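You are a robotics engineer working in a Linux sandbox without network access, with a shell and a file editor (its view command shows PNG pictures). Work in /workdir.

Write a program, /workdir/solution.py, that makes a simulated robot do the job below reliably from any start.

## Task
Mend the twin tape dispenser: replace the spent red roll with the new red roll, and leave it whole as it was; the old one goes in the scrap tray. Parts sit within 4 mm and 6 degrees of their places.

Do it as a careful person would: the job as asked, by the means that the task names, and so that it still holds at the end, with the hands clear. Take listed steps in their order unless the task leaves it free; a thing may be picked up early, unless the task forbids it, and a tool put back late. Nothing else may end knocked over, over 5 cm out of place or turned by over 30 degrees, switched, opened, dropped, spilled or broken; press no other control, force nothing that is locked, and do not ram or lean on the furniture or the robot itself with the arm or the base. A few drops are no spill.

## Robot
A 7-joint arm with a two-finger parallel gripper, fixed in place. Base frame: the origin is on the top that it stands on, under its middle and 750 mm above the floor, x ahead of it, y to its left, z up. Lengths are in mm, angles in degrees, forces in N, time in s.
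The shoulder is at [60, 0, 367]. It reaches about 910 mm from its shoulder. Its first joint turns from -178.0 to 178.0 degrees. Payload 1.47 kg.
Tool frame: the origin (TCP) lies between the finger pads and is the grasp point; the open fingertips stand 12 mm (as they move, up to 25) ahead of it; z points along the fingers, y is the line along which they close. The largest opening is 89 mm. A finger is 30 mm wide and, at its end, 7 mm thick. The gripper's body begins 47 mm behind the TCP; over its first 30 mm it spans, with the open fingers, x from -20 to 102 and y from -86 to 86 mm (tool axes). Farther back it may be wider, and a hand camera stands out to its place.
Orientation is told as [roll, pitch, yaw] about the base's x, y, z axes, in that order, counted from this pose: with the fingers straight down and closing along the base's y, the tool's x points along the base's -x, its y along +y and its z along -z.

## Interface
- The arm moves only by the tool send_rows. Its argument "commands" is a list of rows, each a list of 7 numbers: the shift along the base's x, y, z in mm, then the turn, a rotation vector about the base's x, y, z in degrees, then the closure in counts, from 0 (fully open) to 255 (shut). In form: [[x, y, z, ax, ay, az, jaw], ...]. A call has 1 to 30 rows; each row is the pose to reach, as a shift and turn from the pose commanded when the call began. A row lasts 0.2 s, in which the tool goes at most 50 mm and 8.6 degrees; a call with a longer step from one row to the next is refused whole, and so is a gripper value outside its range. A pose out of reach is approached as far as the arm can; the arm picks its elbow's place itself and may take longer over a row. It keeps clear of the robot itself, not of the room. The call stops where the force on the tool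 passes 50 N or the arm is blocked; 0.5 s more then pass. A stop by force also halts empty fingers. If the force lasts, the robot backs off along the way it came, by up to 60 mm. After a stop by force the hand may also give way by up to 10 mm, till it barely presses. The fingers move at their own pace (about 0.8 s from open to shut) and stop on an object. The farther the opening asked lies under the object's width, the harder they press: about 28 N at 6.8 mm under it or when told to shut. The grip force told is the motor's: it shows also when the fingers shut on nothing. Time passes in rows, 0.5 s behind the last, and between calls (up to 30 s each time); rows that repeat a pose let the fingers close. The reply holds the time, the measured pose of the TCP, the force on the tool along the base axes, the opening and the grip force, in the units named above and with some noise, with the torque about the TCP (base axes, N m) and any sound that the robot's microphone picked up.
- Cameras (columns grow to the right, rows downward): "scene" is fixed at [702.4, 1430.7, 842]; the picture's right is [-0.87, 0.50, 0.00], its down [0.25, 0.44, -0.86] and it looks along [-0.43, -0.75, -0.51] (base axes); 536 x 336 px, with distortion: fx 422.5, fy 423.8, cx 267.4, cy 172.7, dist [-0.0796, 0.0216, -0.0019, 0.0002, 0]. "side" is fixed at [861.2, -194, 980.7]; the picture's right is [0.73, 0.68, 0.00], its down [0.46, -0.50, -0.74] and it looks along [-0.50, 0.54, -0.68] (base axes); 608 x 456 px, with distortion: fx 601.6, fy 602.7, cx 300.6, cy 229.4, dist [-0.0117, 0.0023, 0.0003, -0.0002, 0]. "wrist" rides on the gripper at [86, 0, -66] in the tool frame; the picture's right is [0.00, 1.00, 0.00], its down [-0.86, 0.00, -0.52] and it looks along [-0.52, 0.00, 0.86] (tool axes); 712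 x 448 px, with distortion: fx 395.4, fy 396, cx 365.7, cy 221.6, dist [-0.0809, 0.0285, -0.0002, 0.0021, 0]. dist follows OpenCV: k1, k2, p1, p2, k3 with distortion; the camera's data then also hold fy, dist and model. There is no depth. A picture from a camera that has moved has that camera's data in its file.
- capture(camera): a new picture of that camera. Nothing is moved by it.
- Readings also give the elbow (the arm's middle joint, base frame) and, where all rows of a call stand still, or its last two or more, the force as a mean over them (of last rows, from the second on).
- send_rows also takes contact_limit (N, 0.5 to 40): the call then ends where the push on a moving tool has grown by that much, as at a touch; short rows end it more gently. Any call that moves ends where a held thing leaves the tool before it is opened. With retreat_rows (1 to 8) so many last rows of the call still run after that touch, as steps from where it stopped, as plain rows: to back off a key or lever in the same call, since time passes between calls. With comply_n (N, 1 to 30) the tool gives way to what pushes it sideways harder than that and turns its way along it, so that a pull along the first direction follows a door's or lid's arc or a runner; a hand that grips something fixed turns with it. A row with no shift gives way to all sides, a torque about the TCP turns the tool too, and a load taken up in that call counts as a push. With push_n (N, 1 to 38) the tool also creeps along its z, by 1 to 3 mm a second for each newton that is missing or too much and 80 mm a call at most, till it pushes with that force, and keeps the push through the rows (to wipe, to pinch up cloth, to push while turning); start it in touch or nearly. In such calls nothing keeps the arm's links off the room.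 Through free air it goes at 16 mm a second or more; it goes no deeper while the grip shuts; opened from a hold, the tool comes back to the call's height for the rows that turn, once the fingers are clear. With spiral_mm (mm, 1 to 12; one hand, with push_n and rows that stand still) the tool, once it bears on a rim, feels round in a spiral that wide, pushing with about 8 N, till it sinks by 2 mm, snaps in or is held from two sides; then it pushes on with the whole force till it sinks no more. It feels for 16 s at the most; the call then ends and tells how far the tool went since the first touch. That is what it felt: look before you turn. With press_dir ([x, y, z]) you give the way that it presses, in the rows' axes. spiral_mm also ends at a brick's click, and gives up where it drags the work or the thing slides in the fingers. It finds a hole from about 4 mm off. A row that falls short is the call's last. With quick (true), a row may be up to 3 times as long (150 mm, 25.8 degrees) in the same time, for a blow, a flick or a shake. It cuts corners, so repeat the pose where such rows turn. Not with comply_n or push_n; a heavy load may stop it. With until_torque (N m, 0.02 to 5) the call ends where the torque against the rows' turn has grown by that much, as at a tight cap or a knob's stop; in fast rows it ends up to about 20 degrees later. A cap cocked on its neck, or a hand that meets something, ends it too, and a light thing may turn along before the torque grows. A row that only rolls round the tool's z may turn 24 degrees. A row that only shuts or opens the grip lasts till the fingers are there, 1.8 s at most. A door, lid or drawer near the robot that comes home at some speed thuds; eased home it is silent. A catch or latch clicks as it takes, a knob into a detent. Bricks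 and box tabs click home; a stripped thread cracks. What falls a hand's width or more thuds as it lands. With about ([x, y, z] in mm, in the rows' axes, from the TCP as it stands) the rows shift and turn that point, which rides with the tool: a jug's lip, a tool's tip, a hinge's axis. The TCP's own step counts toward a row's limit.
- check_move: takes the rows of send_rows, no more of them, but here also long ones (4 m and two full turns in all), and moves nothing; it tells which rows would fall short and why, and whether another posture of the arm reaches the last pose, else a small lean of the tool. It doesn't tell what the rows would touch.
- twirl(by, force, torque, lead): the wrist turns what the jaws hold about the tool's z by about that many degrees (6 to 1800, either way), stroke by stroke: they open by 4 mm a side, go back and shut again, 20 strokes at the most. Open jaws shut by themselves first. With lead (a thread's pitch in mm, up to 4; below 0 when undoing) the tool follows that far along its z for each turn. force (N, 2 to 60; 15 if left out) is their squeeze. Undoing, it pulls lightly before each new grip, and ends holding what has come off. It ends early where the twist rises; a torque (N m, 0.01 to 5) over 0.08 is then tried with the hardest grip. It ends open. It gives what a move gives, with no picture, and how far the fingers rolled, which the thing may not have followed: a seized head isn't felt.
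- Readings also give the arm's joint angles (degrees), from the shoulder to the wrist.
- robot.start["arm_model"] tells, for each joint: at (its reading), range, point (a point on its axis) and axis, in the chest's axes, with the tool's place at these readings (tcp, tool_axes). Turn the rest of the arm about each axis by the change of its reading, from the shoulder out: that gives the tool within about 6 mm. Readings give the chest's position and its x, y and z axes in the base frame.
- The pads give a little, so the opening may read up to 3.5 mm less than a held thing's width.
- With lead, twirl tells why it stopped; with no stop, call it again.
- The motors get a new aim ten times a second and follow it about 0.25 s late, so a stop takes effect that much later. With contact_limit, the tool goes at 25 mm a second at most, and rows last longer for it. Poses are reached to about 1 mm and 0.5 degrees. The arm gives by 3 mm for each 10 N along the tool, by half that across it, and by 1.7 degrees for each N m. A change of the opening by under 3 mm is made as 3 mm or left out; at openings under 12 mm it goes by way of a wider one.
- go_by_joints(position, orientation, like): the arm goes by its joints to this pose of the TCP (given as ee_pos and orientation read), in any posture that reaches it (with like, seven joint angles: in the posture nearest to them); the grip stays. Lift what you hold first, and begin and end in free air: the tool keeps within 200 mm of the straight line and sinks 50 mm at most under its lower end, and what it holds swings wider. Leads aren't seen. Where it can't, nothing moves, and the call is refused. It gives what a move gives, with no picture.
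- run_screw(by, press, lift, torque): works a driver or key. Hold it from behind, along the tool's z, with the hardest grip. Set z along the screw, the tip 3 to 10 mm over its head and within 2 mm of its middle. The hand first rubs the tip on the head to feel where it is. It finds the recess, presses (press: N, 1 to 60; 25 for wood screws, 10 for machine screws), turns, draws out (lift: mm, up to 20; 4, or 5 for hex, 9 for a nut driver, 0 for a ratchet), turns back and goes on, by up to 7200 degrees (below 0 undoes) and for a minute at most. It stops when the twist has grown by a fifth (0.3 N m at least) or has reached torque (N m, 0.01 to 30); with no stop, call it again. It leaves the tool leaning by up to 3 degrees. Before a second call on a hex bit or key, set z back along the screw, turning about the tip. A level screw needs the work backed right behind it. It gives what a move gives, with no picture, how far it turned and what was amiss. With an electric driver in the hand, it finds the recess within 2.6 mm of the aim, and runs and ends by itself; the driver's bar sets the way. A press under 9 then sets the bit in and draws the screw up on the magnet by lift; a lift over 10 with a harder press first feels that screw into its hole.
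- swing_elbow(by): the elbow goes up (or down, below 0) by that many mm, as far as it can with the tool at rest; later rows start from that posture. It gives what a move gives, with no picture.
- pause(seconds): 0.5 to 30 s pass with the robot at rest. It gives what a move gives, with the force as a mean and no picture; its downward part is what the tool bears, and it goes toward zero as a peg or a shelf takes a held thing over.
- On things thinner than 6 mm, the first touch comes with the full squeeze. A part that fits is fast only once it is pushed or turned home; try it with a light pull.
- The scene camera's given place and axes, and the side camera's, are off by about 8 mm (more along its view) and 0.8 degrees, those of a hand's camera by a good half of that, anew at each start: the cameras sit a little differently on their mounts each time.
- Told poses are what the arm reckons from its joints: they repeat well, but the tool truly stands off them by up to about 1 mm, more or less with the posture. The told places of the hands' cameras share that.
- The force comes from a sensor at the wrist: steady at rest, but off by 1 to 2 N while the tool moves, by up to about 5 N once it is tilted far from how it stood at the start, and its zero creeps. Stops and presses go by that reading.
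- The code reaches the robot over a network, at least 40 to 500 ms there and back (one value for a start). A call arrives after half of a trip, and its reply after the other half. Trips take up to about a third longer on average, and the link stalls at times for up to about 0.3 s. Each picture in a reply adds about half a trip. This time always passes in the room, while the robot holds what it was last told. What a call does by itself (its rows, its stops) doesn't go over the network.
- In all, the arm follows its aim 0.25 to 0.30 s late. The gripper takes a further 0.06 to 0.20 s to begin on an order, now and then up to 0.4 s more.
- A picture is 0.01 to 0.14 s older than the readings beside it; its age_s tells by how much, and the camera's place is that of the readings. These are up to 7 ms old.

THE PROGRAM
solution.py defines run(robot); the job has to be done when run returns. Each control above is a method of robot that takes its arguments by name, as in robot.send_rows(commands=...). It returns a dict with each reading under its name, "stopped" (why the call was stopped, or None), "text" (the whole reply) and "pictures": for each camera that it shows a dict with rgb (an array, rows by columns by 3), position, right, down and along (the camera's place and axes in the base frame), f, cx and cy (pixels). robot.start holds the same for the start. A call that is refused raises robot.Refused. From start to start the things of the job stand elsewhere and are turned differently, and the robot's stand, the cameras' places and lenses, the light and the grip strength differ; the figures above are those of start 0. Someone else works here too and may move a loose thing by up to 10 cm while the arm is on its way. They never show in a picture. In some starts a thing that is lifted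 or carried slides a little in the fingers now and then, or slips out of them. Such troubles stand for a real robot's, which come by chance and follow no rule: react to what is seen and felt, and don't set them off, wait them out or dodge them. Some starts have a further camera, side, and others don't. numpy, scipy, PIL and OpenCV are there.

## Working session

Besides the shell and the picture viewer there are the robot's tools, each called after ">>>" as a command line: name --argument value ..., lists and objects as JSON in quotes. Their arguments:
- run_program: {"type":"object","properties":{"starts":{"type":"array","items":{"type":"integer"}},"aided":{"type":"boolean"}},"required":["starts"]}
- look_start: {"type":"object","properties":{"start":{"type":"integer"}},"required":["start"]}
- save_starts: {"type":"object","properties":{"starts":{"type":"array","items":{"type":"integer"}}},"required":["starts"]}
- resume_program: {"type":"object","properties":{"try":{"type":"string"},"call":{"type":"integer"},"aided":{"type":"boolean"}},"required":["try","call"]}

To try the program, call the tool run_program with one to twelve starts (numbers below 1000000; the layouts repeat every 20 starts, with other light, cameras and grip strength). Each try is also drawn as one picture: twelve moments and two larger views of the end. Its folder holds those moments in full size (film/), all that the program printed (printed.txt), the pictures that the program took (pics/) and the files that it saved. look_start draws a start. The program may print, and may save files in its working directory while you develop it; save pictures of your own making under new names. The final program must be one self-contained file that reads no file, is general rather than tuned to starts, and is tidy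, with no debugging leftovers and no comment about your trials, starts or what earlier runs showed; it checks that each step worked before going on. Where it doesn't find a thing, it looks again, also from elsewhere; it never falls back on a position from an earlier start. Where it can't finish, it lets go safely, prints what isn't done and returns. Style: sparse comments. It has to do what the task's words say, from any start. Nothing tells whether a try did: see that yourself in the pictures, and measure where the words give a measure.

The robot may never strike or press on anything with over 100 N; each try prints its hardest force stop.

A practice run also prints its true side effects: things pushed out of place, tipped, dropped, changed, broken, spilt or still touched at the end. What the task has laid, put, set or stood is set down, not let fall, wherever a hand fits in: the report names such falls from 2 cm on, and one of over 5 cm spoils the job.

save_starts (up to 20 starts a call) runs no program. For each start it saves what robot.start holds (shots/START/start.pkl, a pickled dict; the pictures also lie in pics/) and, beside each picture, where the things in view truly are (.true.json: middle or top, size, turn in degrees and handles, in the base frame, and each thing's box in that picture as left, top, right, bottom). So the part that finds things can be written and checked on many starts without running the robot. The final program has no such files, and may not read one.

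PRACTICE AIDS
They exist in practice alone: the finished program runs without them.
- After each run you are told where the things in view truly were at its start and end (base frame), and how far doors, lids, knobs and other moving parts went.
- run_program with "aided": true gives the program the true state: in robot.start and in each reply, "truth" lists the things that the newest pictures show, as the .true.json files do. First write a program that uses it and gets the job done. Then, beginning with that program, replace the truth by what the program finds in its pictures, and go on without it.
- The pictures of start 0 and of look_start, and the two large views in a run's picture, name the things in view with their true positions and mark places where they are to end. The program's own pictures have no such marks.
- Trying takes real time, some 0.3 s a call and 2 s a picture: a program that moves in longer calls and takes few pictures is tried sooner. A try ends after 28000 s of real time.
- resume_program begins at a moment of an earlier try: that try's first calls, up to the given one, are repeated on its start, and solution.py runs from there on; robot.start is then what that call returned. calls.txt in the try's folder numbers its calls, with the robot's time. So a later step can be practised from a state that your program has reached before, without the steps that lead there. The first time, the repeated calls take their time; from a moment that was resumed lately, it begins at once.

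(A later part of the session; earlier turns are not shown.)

```bash
cd /workdir
python3 dev/sum.py 037 | grep -v 'survey_be.*new roll\|fit_spool.*spot True new roll at \[-\?[0-9.]* *[-0-9. ]*\] rise -\?[67][0-9]' | cut -c1-175 | awk '!/refit_hoo.*feel/ || c++ < 30' | head -130
```

```text
== 037_start141
  park_clip  62 95.1 check_hold [-1.9 0. 36.2] clip at [300.3 -60.8 58.9] rise -0 err [-0.7 -2.4 2.9] tilt 90 [0.76, 0.76, 0.29]
  refit_hoo  268 454.6 feel True short [-0.3 0.4 14.3] f [ 0. -0.3 0.1]
  refit_hoo  271 458.6 feel True short [ 0.1 0.6 13.7] f [ 0.1 -0.3 0.5]
  refit_hoo  274 463.0 feel True short [ 0.1 -0.3 10.9] f [ 0.2 -0.7 0.7]
  refit_hoo  277 467.1 feel True short [ 0.4 0.7 10.6] f [-0.5 1.6 0.6]
  refit_hoo  280 470.7 feel True short [ 0.1 0.2 14.5] f [0. 0.7 0.5]
  refit_hoo  283 474.7 feel True short [-0.4 0.4 13.9] f [-0.3 0. 0.4]
  refit_hoo  286 478.5 feel True short [ 0.2 -0.8 14.3] f [-0.1 0.2 0.2]
  refit_hoo  289 482.4 feel True short [ 0.3 1. 14. ] f [-0.3 0.3 0.8]
  refit_hoo  292 486.2 feel True short [ 0.1 -0.8 13.9] f [-0.3 0.3 0.1]
  refit_hoo  295 490.1 feel True short [-0.1 0.6 14.4] f [0.1 0.4 0.5]
  refit_hoo  298 494.1 feel True short [ 0.7 -0.1 12.5] f [-0.2 -0.8 0. ]
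  refit_hoo  301 498.1 feel True short [ 0.5 0.9 11.7] f [-0.1 2.2 0.4]
  refit_hoo !! TROUBLE 302 499.1 the hood does not go in ['refit_hood', 'click_in', 'insert']
  refit_hoo  325 538.3 check_hold [ 0.4 -0. 24.2] hood at [ -0.3 20. 164.2] rise 90 err [-0.7 -0.3 -0.1] tilt 0 [0.44, 0.44, 0.44] SLID [ 0. -0. 5.5]
== 037_start142
  free_spoo  99 151.1 take [-5.2 -0. 19.4] spent roll at [160.4 -9.9 32.8] rise 0 err [0.2 3. 0.8] tilt 90 w 36.8 [0.7]
  free_spoo  105 160.4 check_hold [-2.5 -0. 17.1] spent roll at [162.1 47.8 76.6] rise 89 err [-0.3 -0.3 1.6] tilt 180 [0.68, 0.58, 0.39] SLID [ 2.7 0. -2.3]
  free_spoo !! TROUBLE 109 170.4 the spent roll does not come off the spool ['free_spool']
  fit_spool  167 266.0 spot True spool at [163.6 45.3 38. ] rise 90 err [ 0.2 -1.8 0. ] tilt 171 [1.0, 1.0, 0.98, 0.88]
  fit_spool  183 293.4 feel True short [-0.1 0.7 14.8] f [ 0.3 -0.3 0. ]
  fit_spool  186 296.9 feel True short [ 0.4 0.1 14.9] f [ 0.4 -0.3 0. ]
  fit_spool  189 300.4 feel True short [-0.2 -0.1 14.7] f [ 0.1 -0.2 0.2]
  fit_spool  192 303.9 feel True short [ 0.4 0.1 15. ] f [ 0.3 0.2 -0.2]
  fit_spool !! TROUBLE 193 304.8 the spool does not go in ['fit_spool', 'insert']
  fit_spool  208 329.2 spot True spool at [167.9 43.8 38. ] rise 90 err [ 4.5 -2.3 2. ] tilt 155 [0.99, 1.0, 0.89, 0.69]
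  fit_spool  215 340.5 take [-0.2 0. 29.8] spool at [167.7 43.8 38. ] rise 90 err [ 4.3 -2.4 2. ] tilt 155 w 30.1 [0.61]
  fit_spool  219 345.2 check_hold [-0.2 -0. 29.4] spool at [-37.2 22.7 129. ] rise 90 err [4.4 0.8 3. ] tilt 156 [0.31, 0.29, 0.29]
  fit_spool  224 355.7 feel True short [-0. 0.1 18.2] f [ 0.2 -0.4 0.6]
  fit_spool  227 359.2 feel True short [-0.5 -0.7 17.9] f [ 0.5 -0.2 -0.5]
  fit_spool  230 362.3 feel True short [ 0.1 0.8 23.6] f [0.5 0. 0.8]
  fit_spool  233 365.9 feel True short [ 0.3 0.2 24.2] f [-0.1 0.4 0.9]
  fit_spool !! TROUBLE 234 367.0 the spool does not go in ['fit_spool', 'insert']
  fit_spool  268 417.6 spot True spool at [164.9 45. 37.5] rise 72 err [ 1.5 -2.1 1.5] tilt 155 [1.0, 0.78, 0.97, 0.95]
== 037_start144
  fit_spool  143 231.0 spot True spool at [164.2 48.9 37.6] rise 73 err [0.8 1.4 1.6] tilt 156 [0.99, 0.86, 0.95, 0.76]
  fit_spool  161 265.1 feel True short [-0.1 0.2 14. ] f [-0.1 0.1 0.5]
== 037_start145
  refit_hoo  276 393.2 feel True short [-0.1 0.6 7.2] f [-0.5 0.2 0.6]
  refit_hoo  279 396.5 feel True short [-0.2 0.5 7.2] f [-0.4 -0.1 0.3]
  refit_hoo  282 400.0 feel True short [ 0.3 -0.3 3.8] f [-0.4 -1.1 0.3]
== 037_start147
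  park_clip  67 90.7 check_hold [-4.2 -0. 40.7] clip at [303.5 -61.8 55.4] rise -0 err [ 3.3 0.7 -2.6] tilt 90 [0.44, 0.47, 0.41] SLID [-1.9 -0. 4.5]
  fit_spool  143 208.8 spot True spool at [169.7 43.7 38. ] rise 90 err [ 4.6 -1.8 2. ] tilt 155 [1.0, 1.0, 0.93, 0.75]
  fit_spool  150 219.1 take [-0.5 0. 30. ] spool at [170.1 44.1 38. ] rise 90 err [ 5. -1.4 2. ] tilt 155 w 30.4 [0.71]
  fit_spool  154 223.8 check_hold [-0.5 -0. 28.7] spool at [-36.3 23.3 130.3] rise 90 err [ 4.9 -1.4 3.3] tilt 155 [0.31, 0.29, 0.07]
  fit_spool  159 232.2 feel True short [-0.1 -0.1 36.2] f [-0.3 -0.1 0.6]
  fit_spool  162 235.6 feel True short [-0.3 0.2 35.6] f [ 0. -0.3 0.5]
  fit_spool  165 239.1 feel True short [ 0.4 -0. 35.1] f [ 0. -0.1 0.2]
  fit_spool  168 242.7 feel True short [ 0.4 -0.1 34.7] f [-0.1 0. 0.2]
  fit_spool !! TROUBLE 169 243.6 the spool does not go in ['fit_spool', 'insert']
  fit_spool  182 259.9 spot True spool at [161.8 -35.7 27.5] rise 9 err [-0.5 -1.2 0.5] tilt 99 [0.27, 0.55, 0.36, 0.76]
  fit_spool  186 276.0 spot True spool at [162.3 -35.3 27.6] rise 10 err [ 0.1 -0.8 0.6] tilt 99 [0.76, 0.83, 0.84, 0.82]
  fit_spool !! TROUBLE 186 276.0 there is no room to take the spool ['fit_spool', 'take', 'choose']
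  fit_spool  194 286.5 spot True spool at [162.3 -35.3 27.6] rise 10 err [ 0.1 -0.8 0.6] tilt 99 [0.99, 0.99, 0.86, 0.86]
  fit_spool !! TROUBLE 194 286.5 there is no room to take the spool ['fit_spool', 'take', 'choose']
  fit_spool  202 297.2 spot True spool at [162.4 -35.3 27.5] rise 10 err [ 0.2 -0.9 0.5] tilt 99 [1.0, 0.83, 0.83, 0.84]
  fit_spool !! TROUBLE 202 297.2 there is no room to take the spool ['fit_spool', 'take', 'choose']
  fit_spool  210 306.8 spot True spool at [162.4 -35.2 27.6] rise 10 err [ 0.2 -0.8 0.6] tilt 99 [1.0, 0.79, 0.81, 0.8]
  fit_spool !! TROUBLE 210 306.8 there is no room to take the spool ['fit_spool', 'take', 'choose']
  fit_spool  218 317.1 spot True spool at [162.4 -35.5 27.6] rise 10 err [ 0.2 -1. 0.6] tilt 99 [0.99, 1.0, 0.84, 0.82]
  fit_spool !! TROUBLE 218 317.1 there is no room to take the spool ['fit_spool', 'take', 'choose']
== 037_start149
  survey_be  23 32.8 spot False [0.91, 1.0, 0.96, 0.4]
  park_clip  65 102.5 check_hold [-4. -0. 37.] clip at [299.8 -60.1 58. ] rise 0 err [-0.8 0.2 3. ] tilt 90 [0.68, 0.68, 0.42]
  refit_hoo  266 461.8 feel True short [-0.2 -0.4 8. ] f [-0.1 -0.1 0.4]
  refit_hoo  269 465.7 feel True short [0.1 0.3 8.2] f [-0.3 -0.7 0.8]
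  refit_hoo  272 469.9 feel True short [ 0.6 -0.1 5.5] f [-0.1 -1.2 0.2]
== 037_start150
  free_spoo !! TROUBLE 82 128.3 the part slipped out of the fingers ['free_spool', 'bring_to_stand', 'stand_in_tray', 'lower_onto', 'travel', 'move', 'read', 'halt']
  free_spoo  84 131.6 ['stopped in row 1: the held thing left the tool; the commanded pose is now the measured one'] [-0.2, 0.4, -0.3]
  free_spoo  89 137.7 spot True spent roll at [-29.9 17.5 61.2] rise 13 err [-0.2 1.1 -1.8] tilt 100 [0.99, 0.83, 0.11, 0.77]
  free_spoo  102 160.8 check_hold [-10.8 0. 20.8] spent roll at [163. -17.9 67.1] rise 0 err [ 0.3 -3.9 8.1] tilt 71 [0.11, 0.13, 0.07]
  free_spoo !! TROUBLE 104 166.1 there is something in the way in the tray ['free_spool', 'bring_to_stand', 'stand_in_tray']
  fit_spool  188 306.6 spot True spool at [166.3 46.1 37.8] rise 76 err [2.5 1.1 1.8] tilt 156 [0.99, 0.84, 0.91, 0.66]
  fit_spool  199 323.6 check_hold [-16.3 0. 33.1] spool at [-37.7 22.6 124.8] rise 90 err [ 0.9 0.8 -1.2] tilt 169 [0.4, 0.44, 0.45] SLID [-3.6 0. 3.5]
  fit_spool  219 357.1 press False
  fit_spool !! TROUBLE 224 360.9 the spool does not click into the new roll ['fit_spool']
== 037_start151
  park_clip  66 90.2 check_hold [-3.3 -0. 40.5] clip at [303.2 -63.3 55.7] rise -0 err [ 2.7 0.6 -4.3] tilt 90 [0.47, 0.47, 0.47] SLID [-1.9 -0. 4.4]
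  refit_hoo  276 429.2 feel True short [-0.1 0.1 8.4] f [-0.5 0.1 0.5]
  refit_hoo  279 432.9 feel True short [-0.5 0.4 7.3] f [ 0.1 0.7 -0.9]
  refit_hoo  282 436.6 feel True short [ 0.2 -0.2 5. ] f [-0.3 -0.2 0.4]
== 037_start152
== 037_start154
```

```bash
cd /workdir && ls && wc -l dev/src/*.py
```

```text
dev
pics
runs
shots
solution.py
start0
   61 dev/src/a_head.py
  186 dev/src/b_shapes.py
  233 dev/src/c_vision.py
  181 dev/src/d_arm.py
  365 dev/src/e_bench.py
  353 dev/src/f_job.py
 1379 total
```

```bash
cd /workdir && cat dev/src/a_head.py dev/src/b_shapes.py
```

```text
"""Replace the spent red roll of the twin tape dispenser.

Bench frame: origin under the dispenser's middle, X along the axles toward the tray, Y to the back.
A hand pose is told by az, the side that its camera is on, and lean (above 0 the camera is on top).
"""
from collections import namedtuple
from itertools import product
from operator import attrgetter

import cv2
import numpy as np
from scipy.optimize import least_squares
from scipy.spatial.transform import Rotation

X, Y, UP = np.eye(3)
FINGERS_DOWN = np.diag([-1.0, 1.0, -1.0])
FULL_OPENING = 88.9


class Trouble(Exception):
    """A step did not work."""


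def turn(vector):
    return Rotation.from_rotvec(np.asarray(vector, float), degrees=True).as_matrix()


def turn_vector(R):
    return Rotation.from_matrix(R).as_rotvec(degrees=True)


def wrap(angle):
    return (angle + 180) % 360 - 180


def unit(v):
    return v / np.maximum(np.linalg.norm(v, axis=-1, keepdims=True), 1e-9)


def bearing(v):
    return np.degrees(np.arctan2(v[1], v[0]))


def elevation(v):
    return np.degrees(np.arcsin(np.clip(v[2], -1, 1)))


def aim(az, lean=0.0):
    return turn(UP * (az - 180)) @ turn(Y * lean) @ FINGERS_DOWN


def pointing(az, rise):
    """Axes whose z has this bearing and elevation."""
    return turn(UP * az) @ turn(Y * (90 - rise))


def fingertip(opening):
    """How far the fingertips stand ahead of the TCP."""
    return np.interp(opening, [0, 20, 40, 55, 70, 89], [25, 25.3, 24.2, 22.1, 18.5, 12])


# ---------------------------------------------------------------- shapes

RED, ORANGE, YELLOW, GREEN, BLUE, BLACK, PLAIN, UNKNOWN = range(8)
Solid = namedtuple("Solid", "colour lo hi round sharp")


def block(colour, x, y, z, sharp=True):
    lo, hi = np.sort(np.array([x, y, z], float), axis=1).T
    return Solid(colour, lo, hi, False, sharp)


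def disc(colour, radius, z, sharp=True):
    return block(colour, (-radius, radius), (-radius, radius), z, sharp)._replace(round=True)


def roll_shape(colour, radius):
    return [disc(colour, radius, (-9.5, 9.5)), disc(PLAIN, 16.6, (-9.55, 9.55))]


def lane_marks(colour, x):
    return [block(colour, (x - 13, x + 13), (-37.9, -28.9), (46.8, 47)),
            block(PLAIN, (x - 14, x + 14), (-59.4, -50.4), (54, 59)),
            block(colour, (x - 14, x + 14), (-60.5, -59.4), (28, 48), False)]


def finger_shape(opening):
    tip, w = fingertip(opening), opening / 2
    tiers = [((-0.5, 9), (-14, 0.5)), ((-0.5, 16), (-34, -14)), ((-3, 40), (-75, -34))]
    return [block(UNKNOWN, (-16, 16), side * (w + np.array(y)), tip + np.array(z), False)
            for y, z in tiers for side in (-1, 1)]


def both_sides(colour, x, y, z, sharp=True):
    return [block(colour, side * np.array(x), y, z, sharp) for side in (-1, 1)]


NEW_ROLL, SPENT_ROLL, GREEN_ROLL = roll_shape(RED, 26.9), roll_shape(RED, 18.4), roll_shape(GREEN, 27)
SPOOL = [disc(BLACK, 15, (9.5, 15)), disc(BLACK, 12.5, (-8, 9.5)), disc(BLACK, 2.3, (-24, 24))]
CLIP = ([block(ORANGE, (-24.5, 24.5), (-8.9, 8.9), (10.2, 17.2))]
        + both_sides(ORANGE, (18, 24.5), (-8.9, 8.9), (-9.3, 10.2))
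        + both_sides(ORANGE, (18.5, 24), (-2.4, 2.4), (-16, -9.3)))
HOOD = [block(BLUE, (-4.8, 4.8), (-15.4, 15.4), (-7.6, 7.6)),
        block(PLAIN, (-66, 66), (-35, 35), (-62.3, -7.6), False)]
TRAY = ([block(YELLOW, (-48, 48), (-68, 68), (10, 14), False)]
        + both_sides(YELLOW, (47, 49), (-69, 69), (10, 36), False)
        + both_sides(YELLOW, (47, 50), (-58, 58), (34, 37))
        + [block(YELLOW, (-49, 49), (side * 67, side * 69), (10, 36), False) for side in (-1, 1)]
        + [block(YELLOW, (-38, 38), (side * 67, side * 70), (34, 37)) for side in (-1, 1)])
DISPENSER = ([block(BLUE, (-62, 62), y, (10, top), False)
              for y, top in (((-59.3, -49), 58.8), ((-49, -26), 46.7), ((-26, 53), 20), ((53, 62), 56))]
             + [block(BLUE, x, y, (20, top), False) for x in ((-62, -48), (-14, 14), (48, 62))
                for y, top in (((-26, -6), 52), ((-6, 53), 63))]
             + lane_marks(RED, -31) + lane_marks(GREEN, 31))
DISPENSER_SHUT = DISPENSER[:2] + DISPENSER[-6:] + both_sides(ORANGE, (6.5, 55.5), (11, 29), (84, 91))
GROUND = [block(PLAIN, (-900, 900), (-900, 900), (-90, 0)), block(PLAIN, (-180, 220), (-75, 115), (0, 10))]
LEAFLET_ROOM = [block(PLAIN, (20, 600), (0, 150), (0, 300))]
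ROBOT_STAND = [block(PLAIN, (-130, 135), (-175, 210), (0, 87)), block(PLAIN, (-130, 130), (-70, 70), (0, 420))]

# Places in the bench frame.
TRAY_PLACE = np.array([162.0, 10.0, 0.0])
AXLE_SEAT, CLIP_SEAT, HANDLE_SEAT = (-31, 20, 54), (-31, 20, 74), (0, 20.7, 104.3)
OVER_WELL = (-35, 23, 73.5)
HOOD_SPOTS, CLIP_SPOTS = [(275, 62), (275, 30)], [(300, -60), (335, -60)]
TRAY_FLOOR = 14
LEVELS = (0, 10, 64)


def cloud(shape, pitch=6):
    """Points all over a shape's surface."""
    parts = []
    for solid in shape:
        ticks = [np.linspace(a, b, 2 + int((b - a) / pitch)) for a, b in zip(solid.lo, solid.hi)]
        q = np.stack(np.meshgrid(*ticks), axis=-1).reshape(-1, 3)
        q = q[((q == solid.lo) | (q == solid.hi)).any(axis=1)]
        if solid.round:
            q[:, :2] *= solid.hi[0] / np.maximum(np.hypot(q[:, :1], q[:, 1:2]), solid.hi[0])
        parts.append(q)
    return np.vstack(parts)


def hand_cloud(opening):
    body = [block(UNKNOWN, (20, 104), (-46, 46), (-90, -47)), block(UNKNOWN, (-48, 48), (-55, 55), (-250, -77))]
    return np.vstack([cloud(finger_shape(opening)), cloud(body, 14)])


class Thing:
    """A shape at a pose."""

    def __init__(self, name, shape, p=None, R=None):
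        self.name, self.shape, self.p = name, shape, p
        self.R = np.eye(3) if R is None else R

    def moved(self, p, R=None):
        return Thing(self.name, self.shape, p, self.R if R is None else R)

    def at(self, x, y, z):
        return self.p + self.R @ [x, y, z]

    @property
    def axis(self):
        return self.R[:, 2]

    @property
    def radius(self):
        return max(np.linalg.norm(np.maximum(-s.lo, s.hi)[int(s.round):]) for s in self.shape if s.sharp)

    @property
    def bottom(self):
        return self.p[2] + (cloud(self.shape) @ self.R[2]).min()

    def squared(self):
        """The thing set exactly on the face or rim that it nearly rests on, or None."""
        up = self.R[2]
        sides = [*np.eye(3), *-np.eye(3)] + [unit(up * [1, 1, 0])] * self.shape[0].round
        side = max(sides, key=up.dot)
        if side @ up > 0.993:
            return self.moved(self.p, turn(np.degrees(np.cross(self.R @ side, UP))) @ self.R)
        return None

    def gap(self, points):
        """The least distance of some points from the thing; below 0 inside it."""
        q = (points - self.p) @ self.R
        least = np.inf
        for solid in self.shape:
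            out = np.maximum(solid.lo - q, q - solid.hi)
            if solid.round:
                out = np.c_[np.hypot(q[:, 0], q[:, 1]) - solid.hi[0], out[:, 2]]
            least = min(least, (np.linalg.norm(np.maximum(out, 0), axis=1) + np.minimum(out.max(axis=1), 0)).min())
        return least


def pierce(shape, o, d):
    """Where rays (components on the first axis) first meet a shape: distance and solid's index."""
    depth = np.full(np.broadcast(o[0], d[0]).shape, np.inf, np.float32)
    index = np.full(depth.shape, -1)
    d = np.where(np.abs(d) < 1e-6, 1e-6, d)
    for k, solid in enumerate(shape):
        near, far = 0.0, np.inf
        for i in (2,) if solid.round else (0, 1, 2):
            a, b = (solid.lo[i] - o[i]) / d[i], (solid.hi[i] - o[i]) / d[i]
            near, far = np.maximum(near, np.minimum(a, b)), np.minimum(far, np.maximum(a, b))
        if solid.round:
            a, b = d[0] ** 2 + d[1] ** 2, o[0] * d[0] + o[1] * d[1]
            root = np.sqrt(np.maximum(b * b - a * (o[0] ** 2 + o[1] ** 2 - solid.hi[0] ** 2), 0))
            near, far = np.maximum(near, (-b - root) / a), np.minimum(far, (root - b) / a)
        hit = (near < far) & (near < depth)
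        depth, index = np.where(hit, near, depth), np.where(hit, k, index)
    return depth, index


def cast(things, origin, rays):
    """Distance and colour of what rays meet first; the colour is -1 where they meet nothing."""
    depth, colour = np.full(len(rays), np.inf), np.full(len(rays), -1)
    for thing in things:
        d, index = pierce(thing.shape, ((origin - thing.p) @ thing.R)[:, None], (rays @ thing.R).T)
        colour = np.where(d < depth, np.array([s.colour for s in thing.shape])[index], colour)
        depth = np.minimum(depth, d)
    return depth, colour


def outline(solid, eye):
    """Points and tangents along a solid's edges, as seen from a point in its own axes."""
    lo, hi = solid.lo, solid.hi
    lines, points, tangents = [], [], []
    if solid.round:
        r = hi[0]
        angles = np.linspace(0, 2 * np.pi, int(4 * r), endpoint=False)
        ring = np.c_[np.cos(angles), np.sin(angles), 0 * angles]
        points += [ring * r + UP * z for z in (lo[2], hi[2])]
        tangents += [np.cross(UP, ring)] * 2
        spread = np.arccos(min(1, r / max(np.hypot(*eye[:2]), 1e-6)))
        for a in np.radians(bearing(eye)) + np.array([-spread, spread]):
            lines.append((np.array([r * np.cos(a), r * np.sin(a), lo[2]]), 2))
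    else:
        for i in range(3):
            for corner in ((0, 0), (0, 1), (1, 0), (1, 1)):
                lines.append((np.where(np.insert(corner, i, 0), hi, lo), i))
    for start, i in lines:
        length = hi[i] - lo[i] - 3
        if length > 0:
            steps = 1.5 + length * (np.arange(n := int(length / 1.5) + 1) + 0.5) / n
            points.append(start + np.outer(steps, np.eye(3)[i]))
            tangents.append(np.tile(np.eye(3)[i], (n, 1)))
    return np.vstack(points), np.vstack(tangents)
```

```bash
cd /workdir && cat dev/src/c_vision.py dev/src/d_arm.py
```

```text
# ---------------------------------------------------------------- vision

# Hue range and least saturation. Red takes in orange, because the rolls mirror the tray.
HUES = {RED: (-25, 31, 0.38), ORANGE: (13, 36, 0.42), YELLOW: (36, 62, 0.45),
        GREEN: (95, 175, 0.33), BLUE: (210, 250, 0.3)}


def white_of(rgb):
    """The colour of the brightest large surface, which is the desk."""
    pixels = cv2.blur(rgb, (5, 5))[::4, ::4].reshape(-1, 3).astype(float)
    level = pixels.min(axis=1)
    lo, hi = np.percentile(level, [80, 96])
    return np.median(pixels[(level >= lo) & (level <= hi)], axis=0)


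class View:
    """A picture with its colour masks, its camera and, for the hand's camera, the fingers."""

    def __init__(self, picture, white=None, mount=None, fingers=None):
        own = white_of(picture["rgb"])
        white = own if white is None else white * own.min() / white.min()
        self.rgb = cv2.GaussianBlur((picture["rgb"] / white).astype(np.float32), (0, 0), 0.7)
        hue, saturation, value = cv2.split(cv2.cvtColor(self.rgb, cv2.COLOR_RGB2HSV))
        hue = np.where(hue > 300, hue - 360, hue)
        self.masks = np.zeros((UNKNOWN + 1,) + hue.shape, np.uint8)
        for colour, (lo, hi, least) in HUES.items():
            self.masks[colour] = (hue >= lo) & (hue < hi) & (saturation > least) & (saturation * value > 0.06)
        mirrors_tray = (hue > 30) & (hue < 65) & (value < 0.26)
        self.masks[BLACK] = (value < 0.52) & (saturation * value < 0.085) | mirrors_tray
        self.masks[YELLOW] &= value > 0.22
        self.size = np.array(hue.shape[::-1])
        self.focal = np.array([picture["f"], picture.get("fy", picture["f"])])
        self.centre = np.array([picture["cx"], picture["cy"]])
        self.dist = np.array(picture.get("dist", np.zeros(5)), float)
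        self.told = np.array(picture["position"]), np.array([picture[k] for k in ("right", "down", "along")]).T
        self.mount = np.zeros(6) if mount is None else mount
        self.fingers = [fingers] if fingers else []

    def camera(self, mount=None):
        mount = self.mount if mount is None else mount
        origin, axes = self.told
        return origin + axes @ mount[:3], axes @ turn(mount[3:])

    def project(self, points, mount=None):
        origin, axes = self.camera(mount)
        q = (np.atleast_2d(points) - origin) @ axes
        x, y = np.clip(q[:, :2] / np.maximum(q[:, 2:], 1e-3), -2, 2).T
        k1, k2, p1, p2, k3 = self.dist
        r = x * x + y * y
        g = 1 + r * (k1 + r * (k2 + r * k3))
        bent = np.c_[x * g + 2 * p1 * x * y + p2 * (r + 2 * x * x), y * g + 2 * p2 * x * y + p1 * (r + 2 * y * y)]
        return np.where(r[:, None] < 2.5, bent * self.focal + self.centre, -1e3)

    def rays(self, pixels):
        flat = cv2.undistortPoints(((pixels - self.centre) / self.focal).reshape(-1, 1, 2), np.eye(3), self.dist)
        return unit(np.c_[flat[:, 0], np.ones(len(flat))]) @ self.camera()[1].T

    def inside(self, pixels, margin=0):
        return ((pixels >= margin) & (pixels <= self.size - 1 - margin)).all(axis=-1)

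    def has(self, colour, pixels):
        u, v = np.moveaxis(np.clip(np.rint(pixels), 0, self.size - 1).astype(int), -1, 0)
        return self.masks[colour, v, u].astype(np.float32)

    def contour(self, thing, others):
        """Visible points of a thing where its colour changes, with the colours behind and ahead."""
        origin = self.camera()[0]
        pieces = [outline(s, (origin - thing.p) @ thing.R) for s in thing.shape if s.sharp]
        local, along = (np.vstack(part) for part in zip(*pieces))
        points = local @ thing.R.T + thing.p
        pixels = self.project(points)
        normal = unit(self.project(points + along @ thing.R.T * 0.2) - pixels) @ [[0, 1], [-1, 0]]
        scene = [thing] + list(others) + self.fingers
        side = {k: cast(scene, origin, self.rays(pixels + normal * k))[1] for k in (-3.5, -0.3, 0.3, 3.5)}
        seen = cast(scene, origin, unit(points - origin))[0] > np.linalg.norm(points - origin, axis=1) - 1
        keep = seen & self.inside(pixels, 6) & (side[-0.3] != side[0.3])
        keep &= (side[-3.5] == side[-0.3]) & (side[3.5] == side[0.3])
        keep &= (side[-0.3] != UNKNOWN) & (side[0.3] != UNKNOWN)
        return local[keep], pixels[keep], normal[keep], side[-0.3][keep], side[0.3][keep]

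    def edges(self, thing, others, shift):
        """Match a thing's contour to the picture, after sliding it by up to shift pixels."""
        local, pixels, normal, behind, ahead = self.contour(thing, others)

        def contrast(at):
            n, a, b = normal[:, None], behind[:, None], ahead[:, None]
            return sum(self.has(a, at - n * k) - self.has(a, at + n * k)
                       + self.has(b, at + n * k) - self.has(b, at - n * k) for k in (1, 2, 3)) / 3

        if len(local) == 0:
            return local, pixels, normal, 0
        if shift:
            offsets = np.mgrid[-shift:shift + 1:2, -shift:shift + 1:2].reshape(2, -1).T
            merit = np.minimum(contrast(pixels[:, None] + offsets), 1).mean(axis=0)
            pixels = pixels + offsets[np.argmax(merit - 0.05 * np.hypot(*offsets.T) / shift)]
        steps = np.arange(-6, 7)
        merit = contrast(pixels[:, None] + normal[:, None] * steps[:, None])
        best = np.argmax(merit - 0.02 * np.abs(steps), axis=1)
        found = merit[np.arange(len(best)), best] > 0.6
        pixels = pixels + normal * steps[best, None]
        steps = np.arange(-3.5, 3.6, 0.5)
        line = (pixels[:, None] + normal[:, None] * steps[:, None]).astype(np.float32)
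        profile = cv2.remap(self.rgb, line, None, cv2.INTER_LINEAR, borderMode=cv2.BORDER_REPLICATE)
        slope = np.einsum("nsc,nc->ns", np.diff(profile, axis=1), profile[:, -1] - profile[:, 0])
        slope = np.maximum(slope - 0.3 * slope.max(axis=1, keepdims=True), 0) + 1e-12
        pixels = pixels + normal * (slope @ (steps[1:] - 0.25) / slope.sum(axis=1))[:, None]
        return local[found], pixels[found], normal[found], len(found)


def fit(thing, views, others, play, shift=0, axes=None, calibrate=False):
    """Fit a thing's edges to pictures; gives the thing and the share of its edges that match.

    play holds how far it may shift along and turn about the axes. With calibrate, the mount that
    the views share is fitted too.
    """
    axes = np.eye(3) if axes is None else axes
    mount = views[0].mount
    scale = np.r_[play, [4, 4, 8, 0.5, 0.5, 0.5] if calibrate else []]
    x = np.r_[np.zeros(6), mount / scale[6:] if calibrate else []]

    def placed(x):
        step = x * scale
        return thing.moved(thing.p + axes @ step[:3], turn(axes @ step[3:6]) @ thing.R)

    def misses(x):
        t, m = placed(x), (x * scale)[6:] if calibrate else None
        return np.concatenate([((view.project(local @ t.R.T + t.p, m) - pixels) * normal).sum(axis=1)
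                               for view, (local, pixels, normal, _) in zip(views, matches)])

    for k, softness in enumerate((3, 2, 1, 0.7, 0.7)):
        matches = [view.edges(placed(x), others, shift if k < 2 else 0) for view in views]
        for _ in range(3):
            weight = 0.35 / np.sqrt(1 + (misses(x) / softness) ** 2) if k or _ else 0.2
            x = least_squares(lambda x: np.r_[misses(x) * weight, x], x, method="lm", max_nfev=60).x
        if calibrate:
            mount[:] = (x * scale)[6:]
    return placed(x), (np.abs(misses(x)) < 1.5).sum() / max(25, sum(m[3] for m in matches))


def coverage(thing, views, others, P, R):
    """For many poses of a thing: how many rays show its colours, and how many should but do not."""
    colours = np.array([s.colour for s in thing.shape] + [PLAIN])
    middle = P.mean(axis=0)
    grid = np.mgrid[-1:1:31j, -1:1:31j].reshape(2, -1).T
    grid = grid[np.hypot(*grid.T) <= 1]
    hits, misses = np.zeros(len(P)), np.zeros(len(P))
    for view in views:
        origin = view.camera()[0]
        sight = unit(middle - origin)
        radius = thing.radius + np.percentile(np.linalg.norm(np.cross(P - middle, sight), axis=1), 90)
        pixels = view.project(middle) + grid * 1.15 * radius * view.focal / np.linalg.norm(middle - origin)
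        pixels = pixels[view.inside(pixels)]
        if len(pixels) == 0:
            continue
        rays = view.rays(pixels)
        limit, backdrop = cast(list(others) + view.fingers, origin, rays)
        o = np.einsum("ni,nij->jn", origin - P, R)[:, :, None].astype(np.float32)
        depth, index = pierce(thing.shape, o, (rays @ R).transpose(2, 0, 1).astype(np.float32))
        for colour in set(colours) - {PLAIN}:
            drawn = (colours[index] == colour) & (depth < limit + 2) & (backdrop != UNKNOWN)
            seen = view.has(colour, pixels) > 0
            alike = (backdrop == colour) | (backdrop == ORANGE) & (colour == RED)
            hits += (drawn & seen & ~alike).sum(axis=1) * radius ** 2
            misses += (drawn & ~seen).sum(axis=1) * radius ** 2
    return hits, misses


def likeness(thing, views, others):
    """The share of a thing's expected area that shows its colours."""
    hits, misses = coverage(thing, views, others, thing.p[None], thing.R[None])
    return hits[0] / max(hits[0] + misses[0], 20 * thing.radius ** 2)


def search(thing, views, others, places, turns, spread):
    """The pose that covers the thing's colours best, bred from the given places and turns."""
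    random = np.random.default_rng(0)
    P, R = np.repeat(places, len(turns), axis=0), np.tile(turns, (len(places), 1, 1))
    for scale in np.geomspace(1, 0.12, 8):
        hits, misses = coverage(thing, views, others, P, R)
        best = np.argsort(misses - hits)[:10]
        noise = random.normal(size=(200, 6)) * spread * scale
        noise[::20] = 0
        P = np.repeat(P[best], 200 // len(best), axis=0) + noise[:, :3]
        R = turn(noise[:, 3:]) @ np.repeat(R[best], 200 // len(best), axis=0)
    return thing.moved(P[0], R[0])


def patches(thing, view, others):
    """Rays to the patches of a thing's colour that nothing known accounts for."""
    colour = thing.shape[0].colour
    mask = view.masks[colour] > (view.masks[ORANGE] if colour == RED else 0)
    pixels = np.argwhere(mask[::2, ::2])[:, ::-1] * 2.0
    if len(pixels) == 0:
        return []
    origin = view.camera()[0]
    known = cast(list(others) + view.fingers, origin, view.rays(pixels))[1]
    loose = np.zeros(mask[::2, ::2].shape, np.uint8)
    loose[mask[::2, ::2]] = (known != colour) & (known != UNKNOWN)
    loose = cv2.morphologyEx(loose, cv2.MORPH_OPEN, np.ones((2, 2), np.uint8))
    _, _, stats, middles = cv2.connectedComponentsWithStats(loose)
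    found = []
    for area, ray in zip(stats[1:, cv2.CC_STAT_AREA], view.rays(middles * 2)[1:]):
        if ray[2] < -0.3:
            reach = (origin[2] - 20) / -ray[2]
            if 0.15 < area * (2 * reach / view.focal[0] / thing.radius) ** 2 < 6:
                found.append(ray)
    return found


def survey(views):
    """Rough place and yaw of the dispenser, from its blue body and the yellow tray beside it."""
    grid = np.mgrid[-300:900:10, -800:900:10].transpose(1, 2, 0)

    def spots(colour, z, width):
        best = np.zeros(grid.shape[:2], np.float32)
        for view in views:
            pixels = view.project(np.insert(grid, 2, z, axis=2).reshape(-1, 3)).reshape(grid.shape)
            mask = view.has(colour, pixels) * view.inside(pixels)
            near, far = (cv2.blur(mask, (k * width, k * width)) for k in (1, 3))
            best = np.maximum(best, cv2.GaussianBlur(near - 1.5 * far, (0, 0), 1.5))
        return best

    blue, yellow = spots(BLUE, 40, 15), spots(YELLOW, 24, 11)
    best = 0.0, None, None
    for yaw in range(0, 360, 3):
        step = np.rint(turn(UP * yaw) @ TRAY_PLACE / 10).astype(int)
        pair = blue * np.roll(yellow, -step[:2], axis=(0, 1))
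        i, j = np.unravel_index(pair.argmax(), pair.shape)
        if pair[i, j] > best[0]:
            best = pair[i, j], np.r_[grid[i, j], 0.0], yaw
    return best


# ---------------------------------------------------------------- arm

class Kinematics:
    """The arm's model, used to choose postures that keep the elbow up and the joints off their ends."""

    def __init__(self, start):
        model = start["arm_model"]
        chest, origin = np.array(start["chest axes"]).T, np.array(start["chest position"])
        self.zero, self.range = np.array(model["at"]), np.array(model["range"])
        self.points = np.array(model["point"]) @ chest.T + origin
        self.axes = unit(np.array(model["axis"]) @ chest.T)
        self.tcp, self.tool = chest @ model["tcp"] + origin, chest @ np.array(model["tool_axes"]).T

    def forward(self, q):
        """The hand's place and axes, and the Jacobian."""
        R, t, axes, points = np.eye(3), np.zeros(3), [], []
        for axis, point, T in zip(self.axes, self.points, turn(self.axes * (q - self.zero)[:, None])):
            axes.append(R @ axis)
            points.append(R @ point + t)
            R, t = R @ T, t + R @ (point - T @ point)
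        p, axes = R @ self.tcp + t, np.array(axes)
        return p, R @ self.tool, np.vstack([np.radians(np.cross(axes, p - np.array(points)).T), 4 * axes.T])

    def inverse(self, p, R, q, kept=None):
        """Joint angles near q that reach a pose, with one joint kept if wished, or None."""
        q, free = np.array(q, float), [i for i in range(7) if i != kept]
        for _ in range(80):
            p1, R1, J = self.forward(q)
            error = np.r_[p - p1, 4 * turn_vector(R @ R1.T)]
            if np.linalg.norm(error) < 0.05:
                return q
            J = J[:, free]
            step = J.T @ np.linalg.solve(J @ J.T + 0.01 * np.eye(6), error)
            q[free] += step * min(1, 8 / np.abs(step).max())
        return None

    def posture(self, p, R):
        """The cost of the best joint angles for a pose, infinite if there are none, and the angles."""
        heading = bearing(p - R[:, 2] * 247 - self.points[0])
        spin, middle = wrap(heading - bearing(R[:, 1]) - 90), self.range.mean(axis=1)
        best_cost, best = np.inf, None
        for third in (0, 10, -10, 20, -20, 30, -30, 45, -45):
            for wrist in (50, -30):
                if best_cost <= abs(third):
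                    return best_cost, best
                q = self.inverse(p, R, [heading, 20, third, 110, 0, wrist, spin], kept=2)
                if q is None:
                    continue
                q = wrap(q - middle) + middle
                room = np.minimum(q - self.range[:, 0], self.range[:, 1] - q)
                cost = (abs(third) + 4 * max(0, 20 - room[6]) + 2 * max(0, abs(q[4]) - 95)
                        + 5 * max(0, q[3] - 165) + 80 * (q[5] < 5))
                if room.min() > 1 and cost < best_cost:
                    best_cost, best = cost, q
        return best_cost, best

    def legs(self, q0, q1, depth=0):
        """Postures on the way to q1, close enough together for the hand to go nearly straight."""
        path = np.array([self.forward(q)[0] for q in np.linspace(q0, q1, 11)])
        off = path - np.linspace(path[0], path[-1], 11)
        straight = min(path[0, 2], path[-1, 2]) - path[:, 2].min() < 10 and off[:, 2].min() > -25
        if depth > 2 or straight and np.linalg.norm(off, axis=1).max() < 50 and np.abs(q1 - q0).max() < 140:
            return [q1]
        halfway = (q0 + q1) / 2
        q = self.inverse((path[0] + path[-1]) / 2, self.forward(halfway)[1], halfway)
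        if q is None or (q < self.range[:, 0]).any() or (q > self.range[:, 1]).any():
            q = halfway
        return self.legs(q0, q, depth + 1) + self.legs(q, q1, depth + 1)


class Arm:
    """Moves and feels. p and R are the pose commanded; pos and rot are the pose read."""

    def __init__(self, robot):
        self.robot, self.kinematics = robot, Kinematics(robot.start)
        self.jaw, self.holding, self.heard = 0, None, ""
        self.read(robot.start)
        self.p, self.R = self.pos, self.rot

    def read(self, reply):
        self.pos, self.force = np.array(reply["ee_pos"], float), np.array(reply["ft_force"], float)
        self.rot = Rotation.from_euler("xyz", reply["orientation"], degrees=True).as_matrix() @ FINGERS_DOWN
        self.width, self.joints = reply["grip_width"], np.array(reply["joint angles"], float)
        self.heard += "".join(line for line in reply["text"].splitlines() if line.startswith("heard"))
        if self.holding and self.width < self.holding - 5:
            self.holding = None
            self.halt("the part slipped out of the fingers")
        return reply

    def halt(self, why):
        self.p, self.R = self.pos, self.rot
        raise Trouble(why)

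    def row(self, p, R):
        return [*map(float, p - self.p), *map(float, turn_vector(R @ self.R.T)), self.jaw]

    def move(self, p, R=None, step=40, limit=None):
        """Go straight to a pose. With a limit, stop at a touch of that force and tell if one came."""
        R = self.R if R is None else R
        start, R0, rotation = self.p, self.R, turn_vector(R @ self.R.T)
        count = int(max(np.linalg.norm(p - start) / step, np.linalg.norm(rotation) / 7.5)) + 1
        poses = [(start + (p - start) * k, turn(rotation * k) @ R0) for k in np.linspace(0, 1, count + 1)[1:]]
        guard = {"contact_limit": limit} if limit else {}
        for i in range(0, count, 30):
            part = poses[i:i + 30]
            reply = self.read(self.robot.send_rows(commands=[self.row(*pose) for pose in part], **guard))
            if limit and "changed by as much" in (reply["stopped"] or ""):
                way = unit(p - start)
                self.p = self.p + way * ((self.pos - self.p) @ way)
                return True
            if reply["stopped"] or "out of reach" in reply["text"]:
                self.halt(reply["stopped"] or "a pose is out of reach")
            self.p, self.R = part[-1]
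        return False

    def shift(self, by, **how):
        return self.move(self.p + by, **how)

    def feel(self, p, step=2):
        """Creep to a place; true if something was touched on the way."""
        return self.shift(p - self.pos, step=step, limit=3.5)

    def reaches(self, p, R):
        text = self.robot.check_move(commands=[self.row(self.p, R), self.row(p, R)])["text"]
        return "every row is in reach" in text or "another posture of the arm reaches" in text

    def swing(self, q, p, R):
        """Go to a pose by the joints; false if the arm refused and went straight instead."""
        angles = Rotation.from_matrix(R @ FINGERS_DOWN).as_euler("xyz", degrees=True)
        try:
            reply = self.read(self.robot.go_by_joints(position=p.tolist(), orientation=angles.tolist(), like=q.tolist()))
        except self.robot.Refused:
            if self.move(p, R, step=5, limit=10):
                self.halt("the hand met something on its way")
            return False
        if reply["stopped"]:
            self.halt(reply["stopped"])
        self.p, self.R = p, R
        return True

    def open(self, width):
        self.holding = None
        self.jaw = int(np.clip(round(255 * (1 - width / FULL_OPENING)), 0, 255))
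        self.read(self.robot.send_rows(commands=[self.row(self.p, self.R)]))

    def shut_on(self, width):
        self.open(0)
        if abs(self.width - width) < 2.5:
            self.holding = self.width
        return bool(self.holding)

    def press(self, until, depth):
        """Push down in small steps, giving way sideways, till a sound is heard or depth is used up."""
        start = self.pos[2]
        for _ in range(18):
            if until in self.heard or self.force[2] > 40 or start - self.pos[2] > depth:
                break
            try:
                self.shift(np.r_[np.clip(self.force[:2] * 0.12, -0.8, 0.8), -1.6], step=0.41)
            except Trouble:
                if until not in self.heard:
                    raise
        if until not in self.heard:
            self.read(self.robot.pause(seconds=2))
        self.move(np.r_[self.p[:2], max(self.p[2], self.pos[2])])
        return until in self.heard

    def pull_free(self):
        """Pull the held part out of its catch; true if it came."""
        home, idle = self.p, self.force[2]
        for steps, step in ((6, 1.7), (1, 14)):
            for _ in range(steps):
                self.shift(UP * step)
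                if "pop" in self.heard:
                    return True
            if self.force[2] > idle - 4:
                return True
            self.move(home, step=2)
        return False
```

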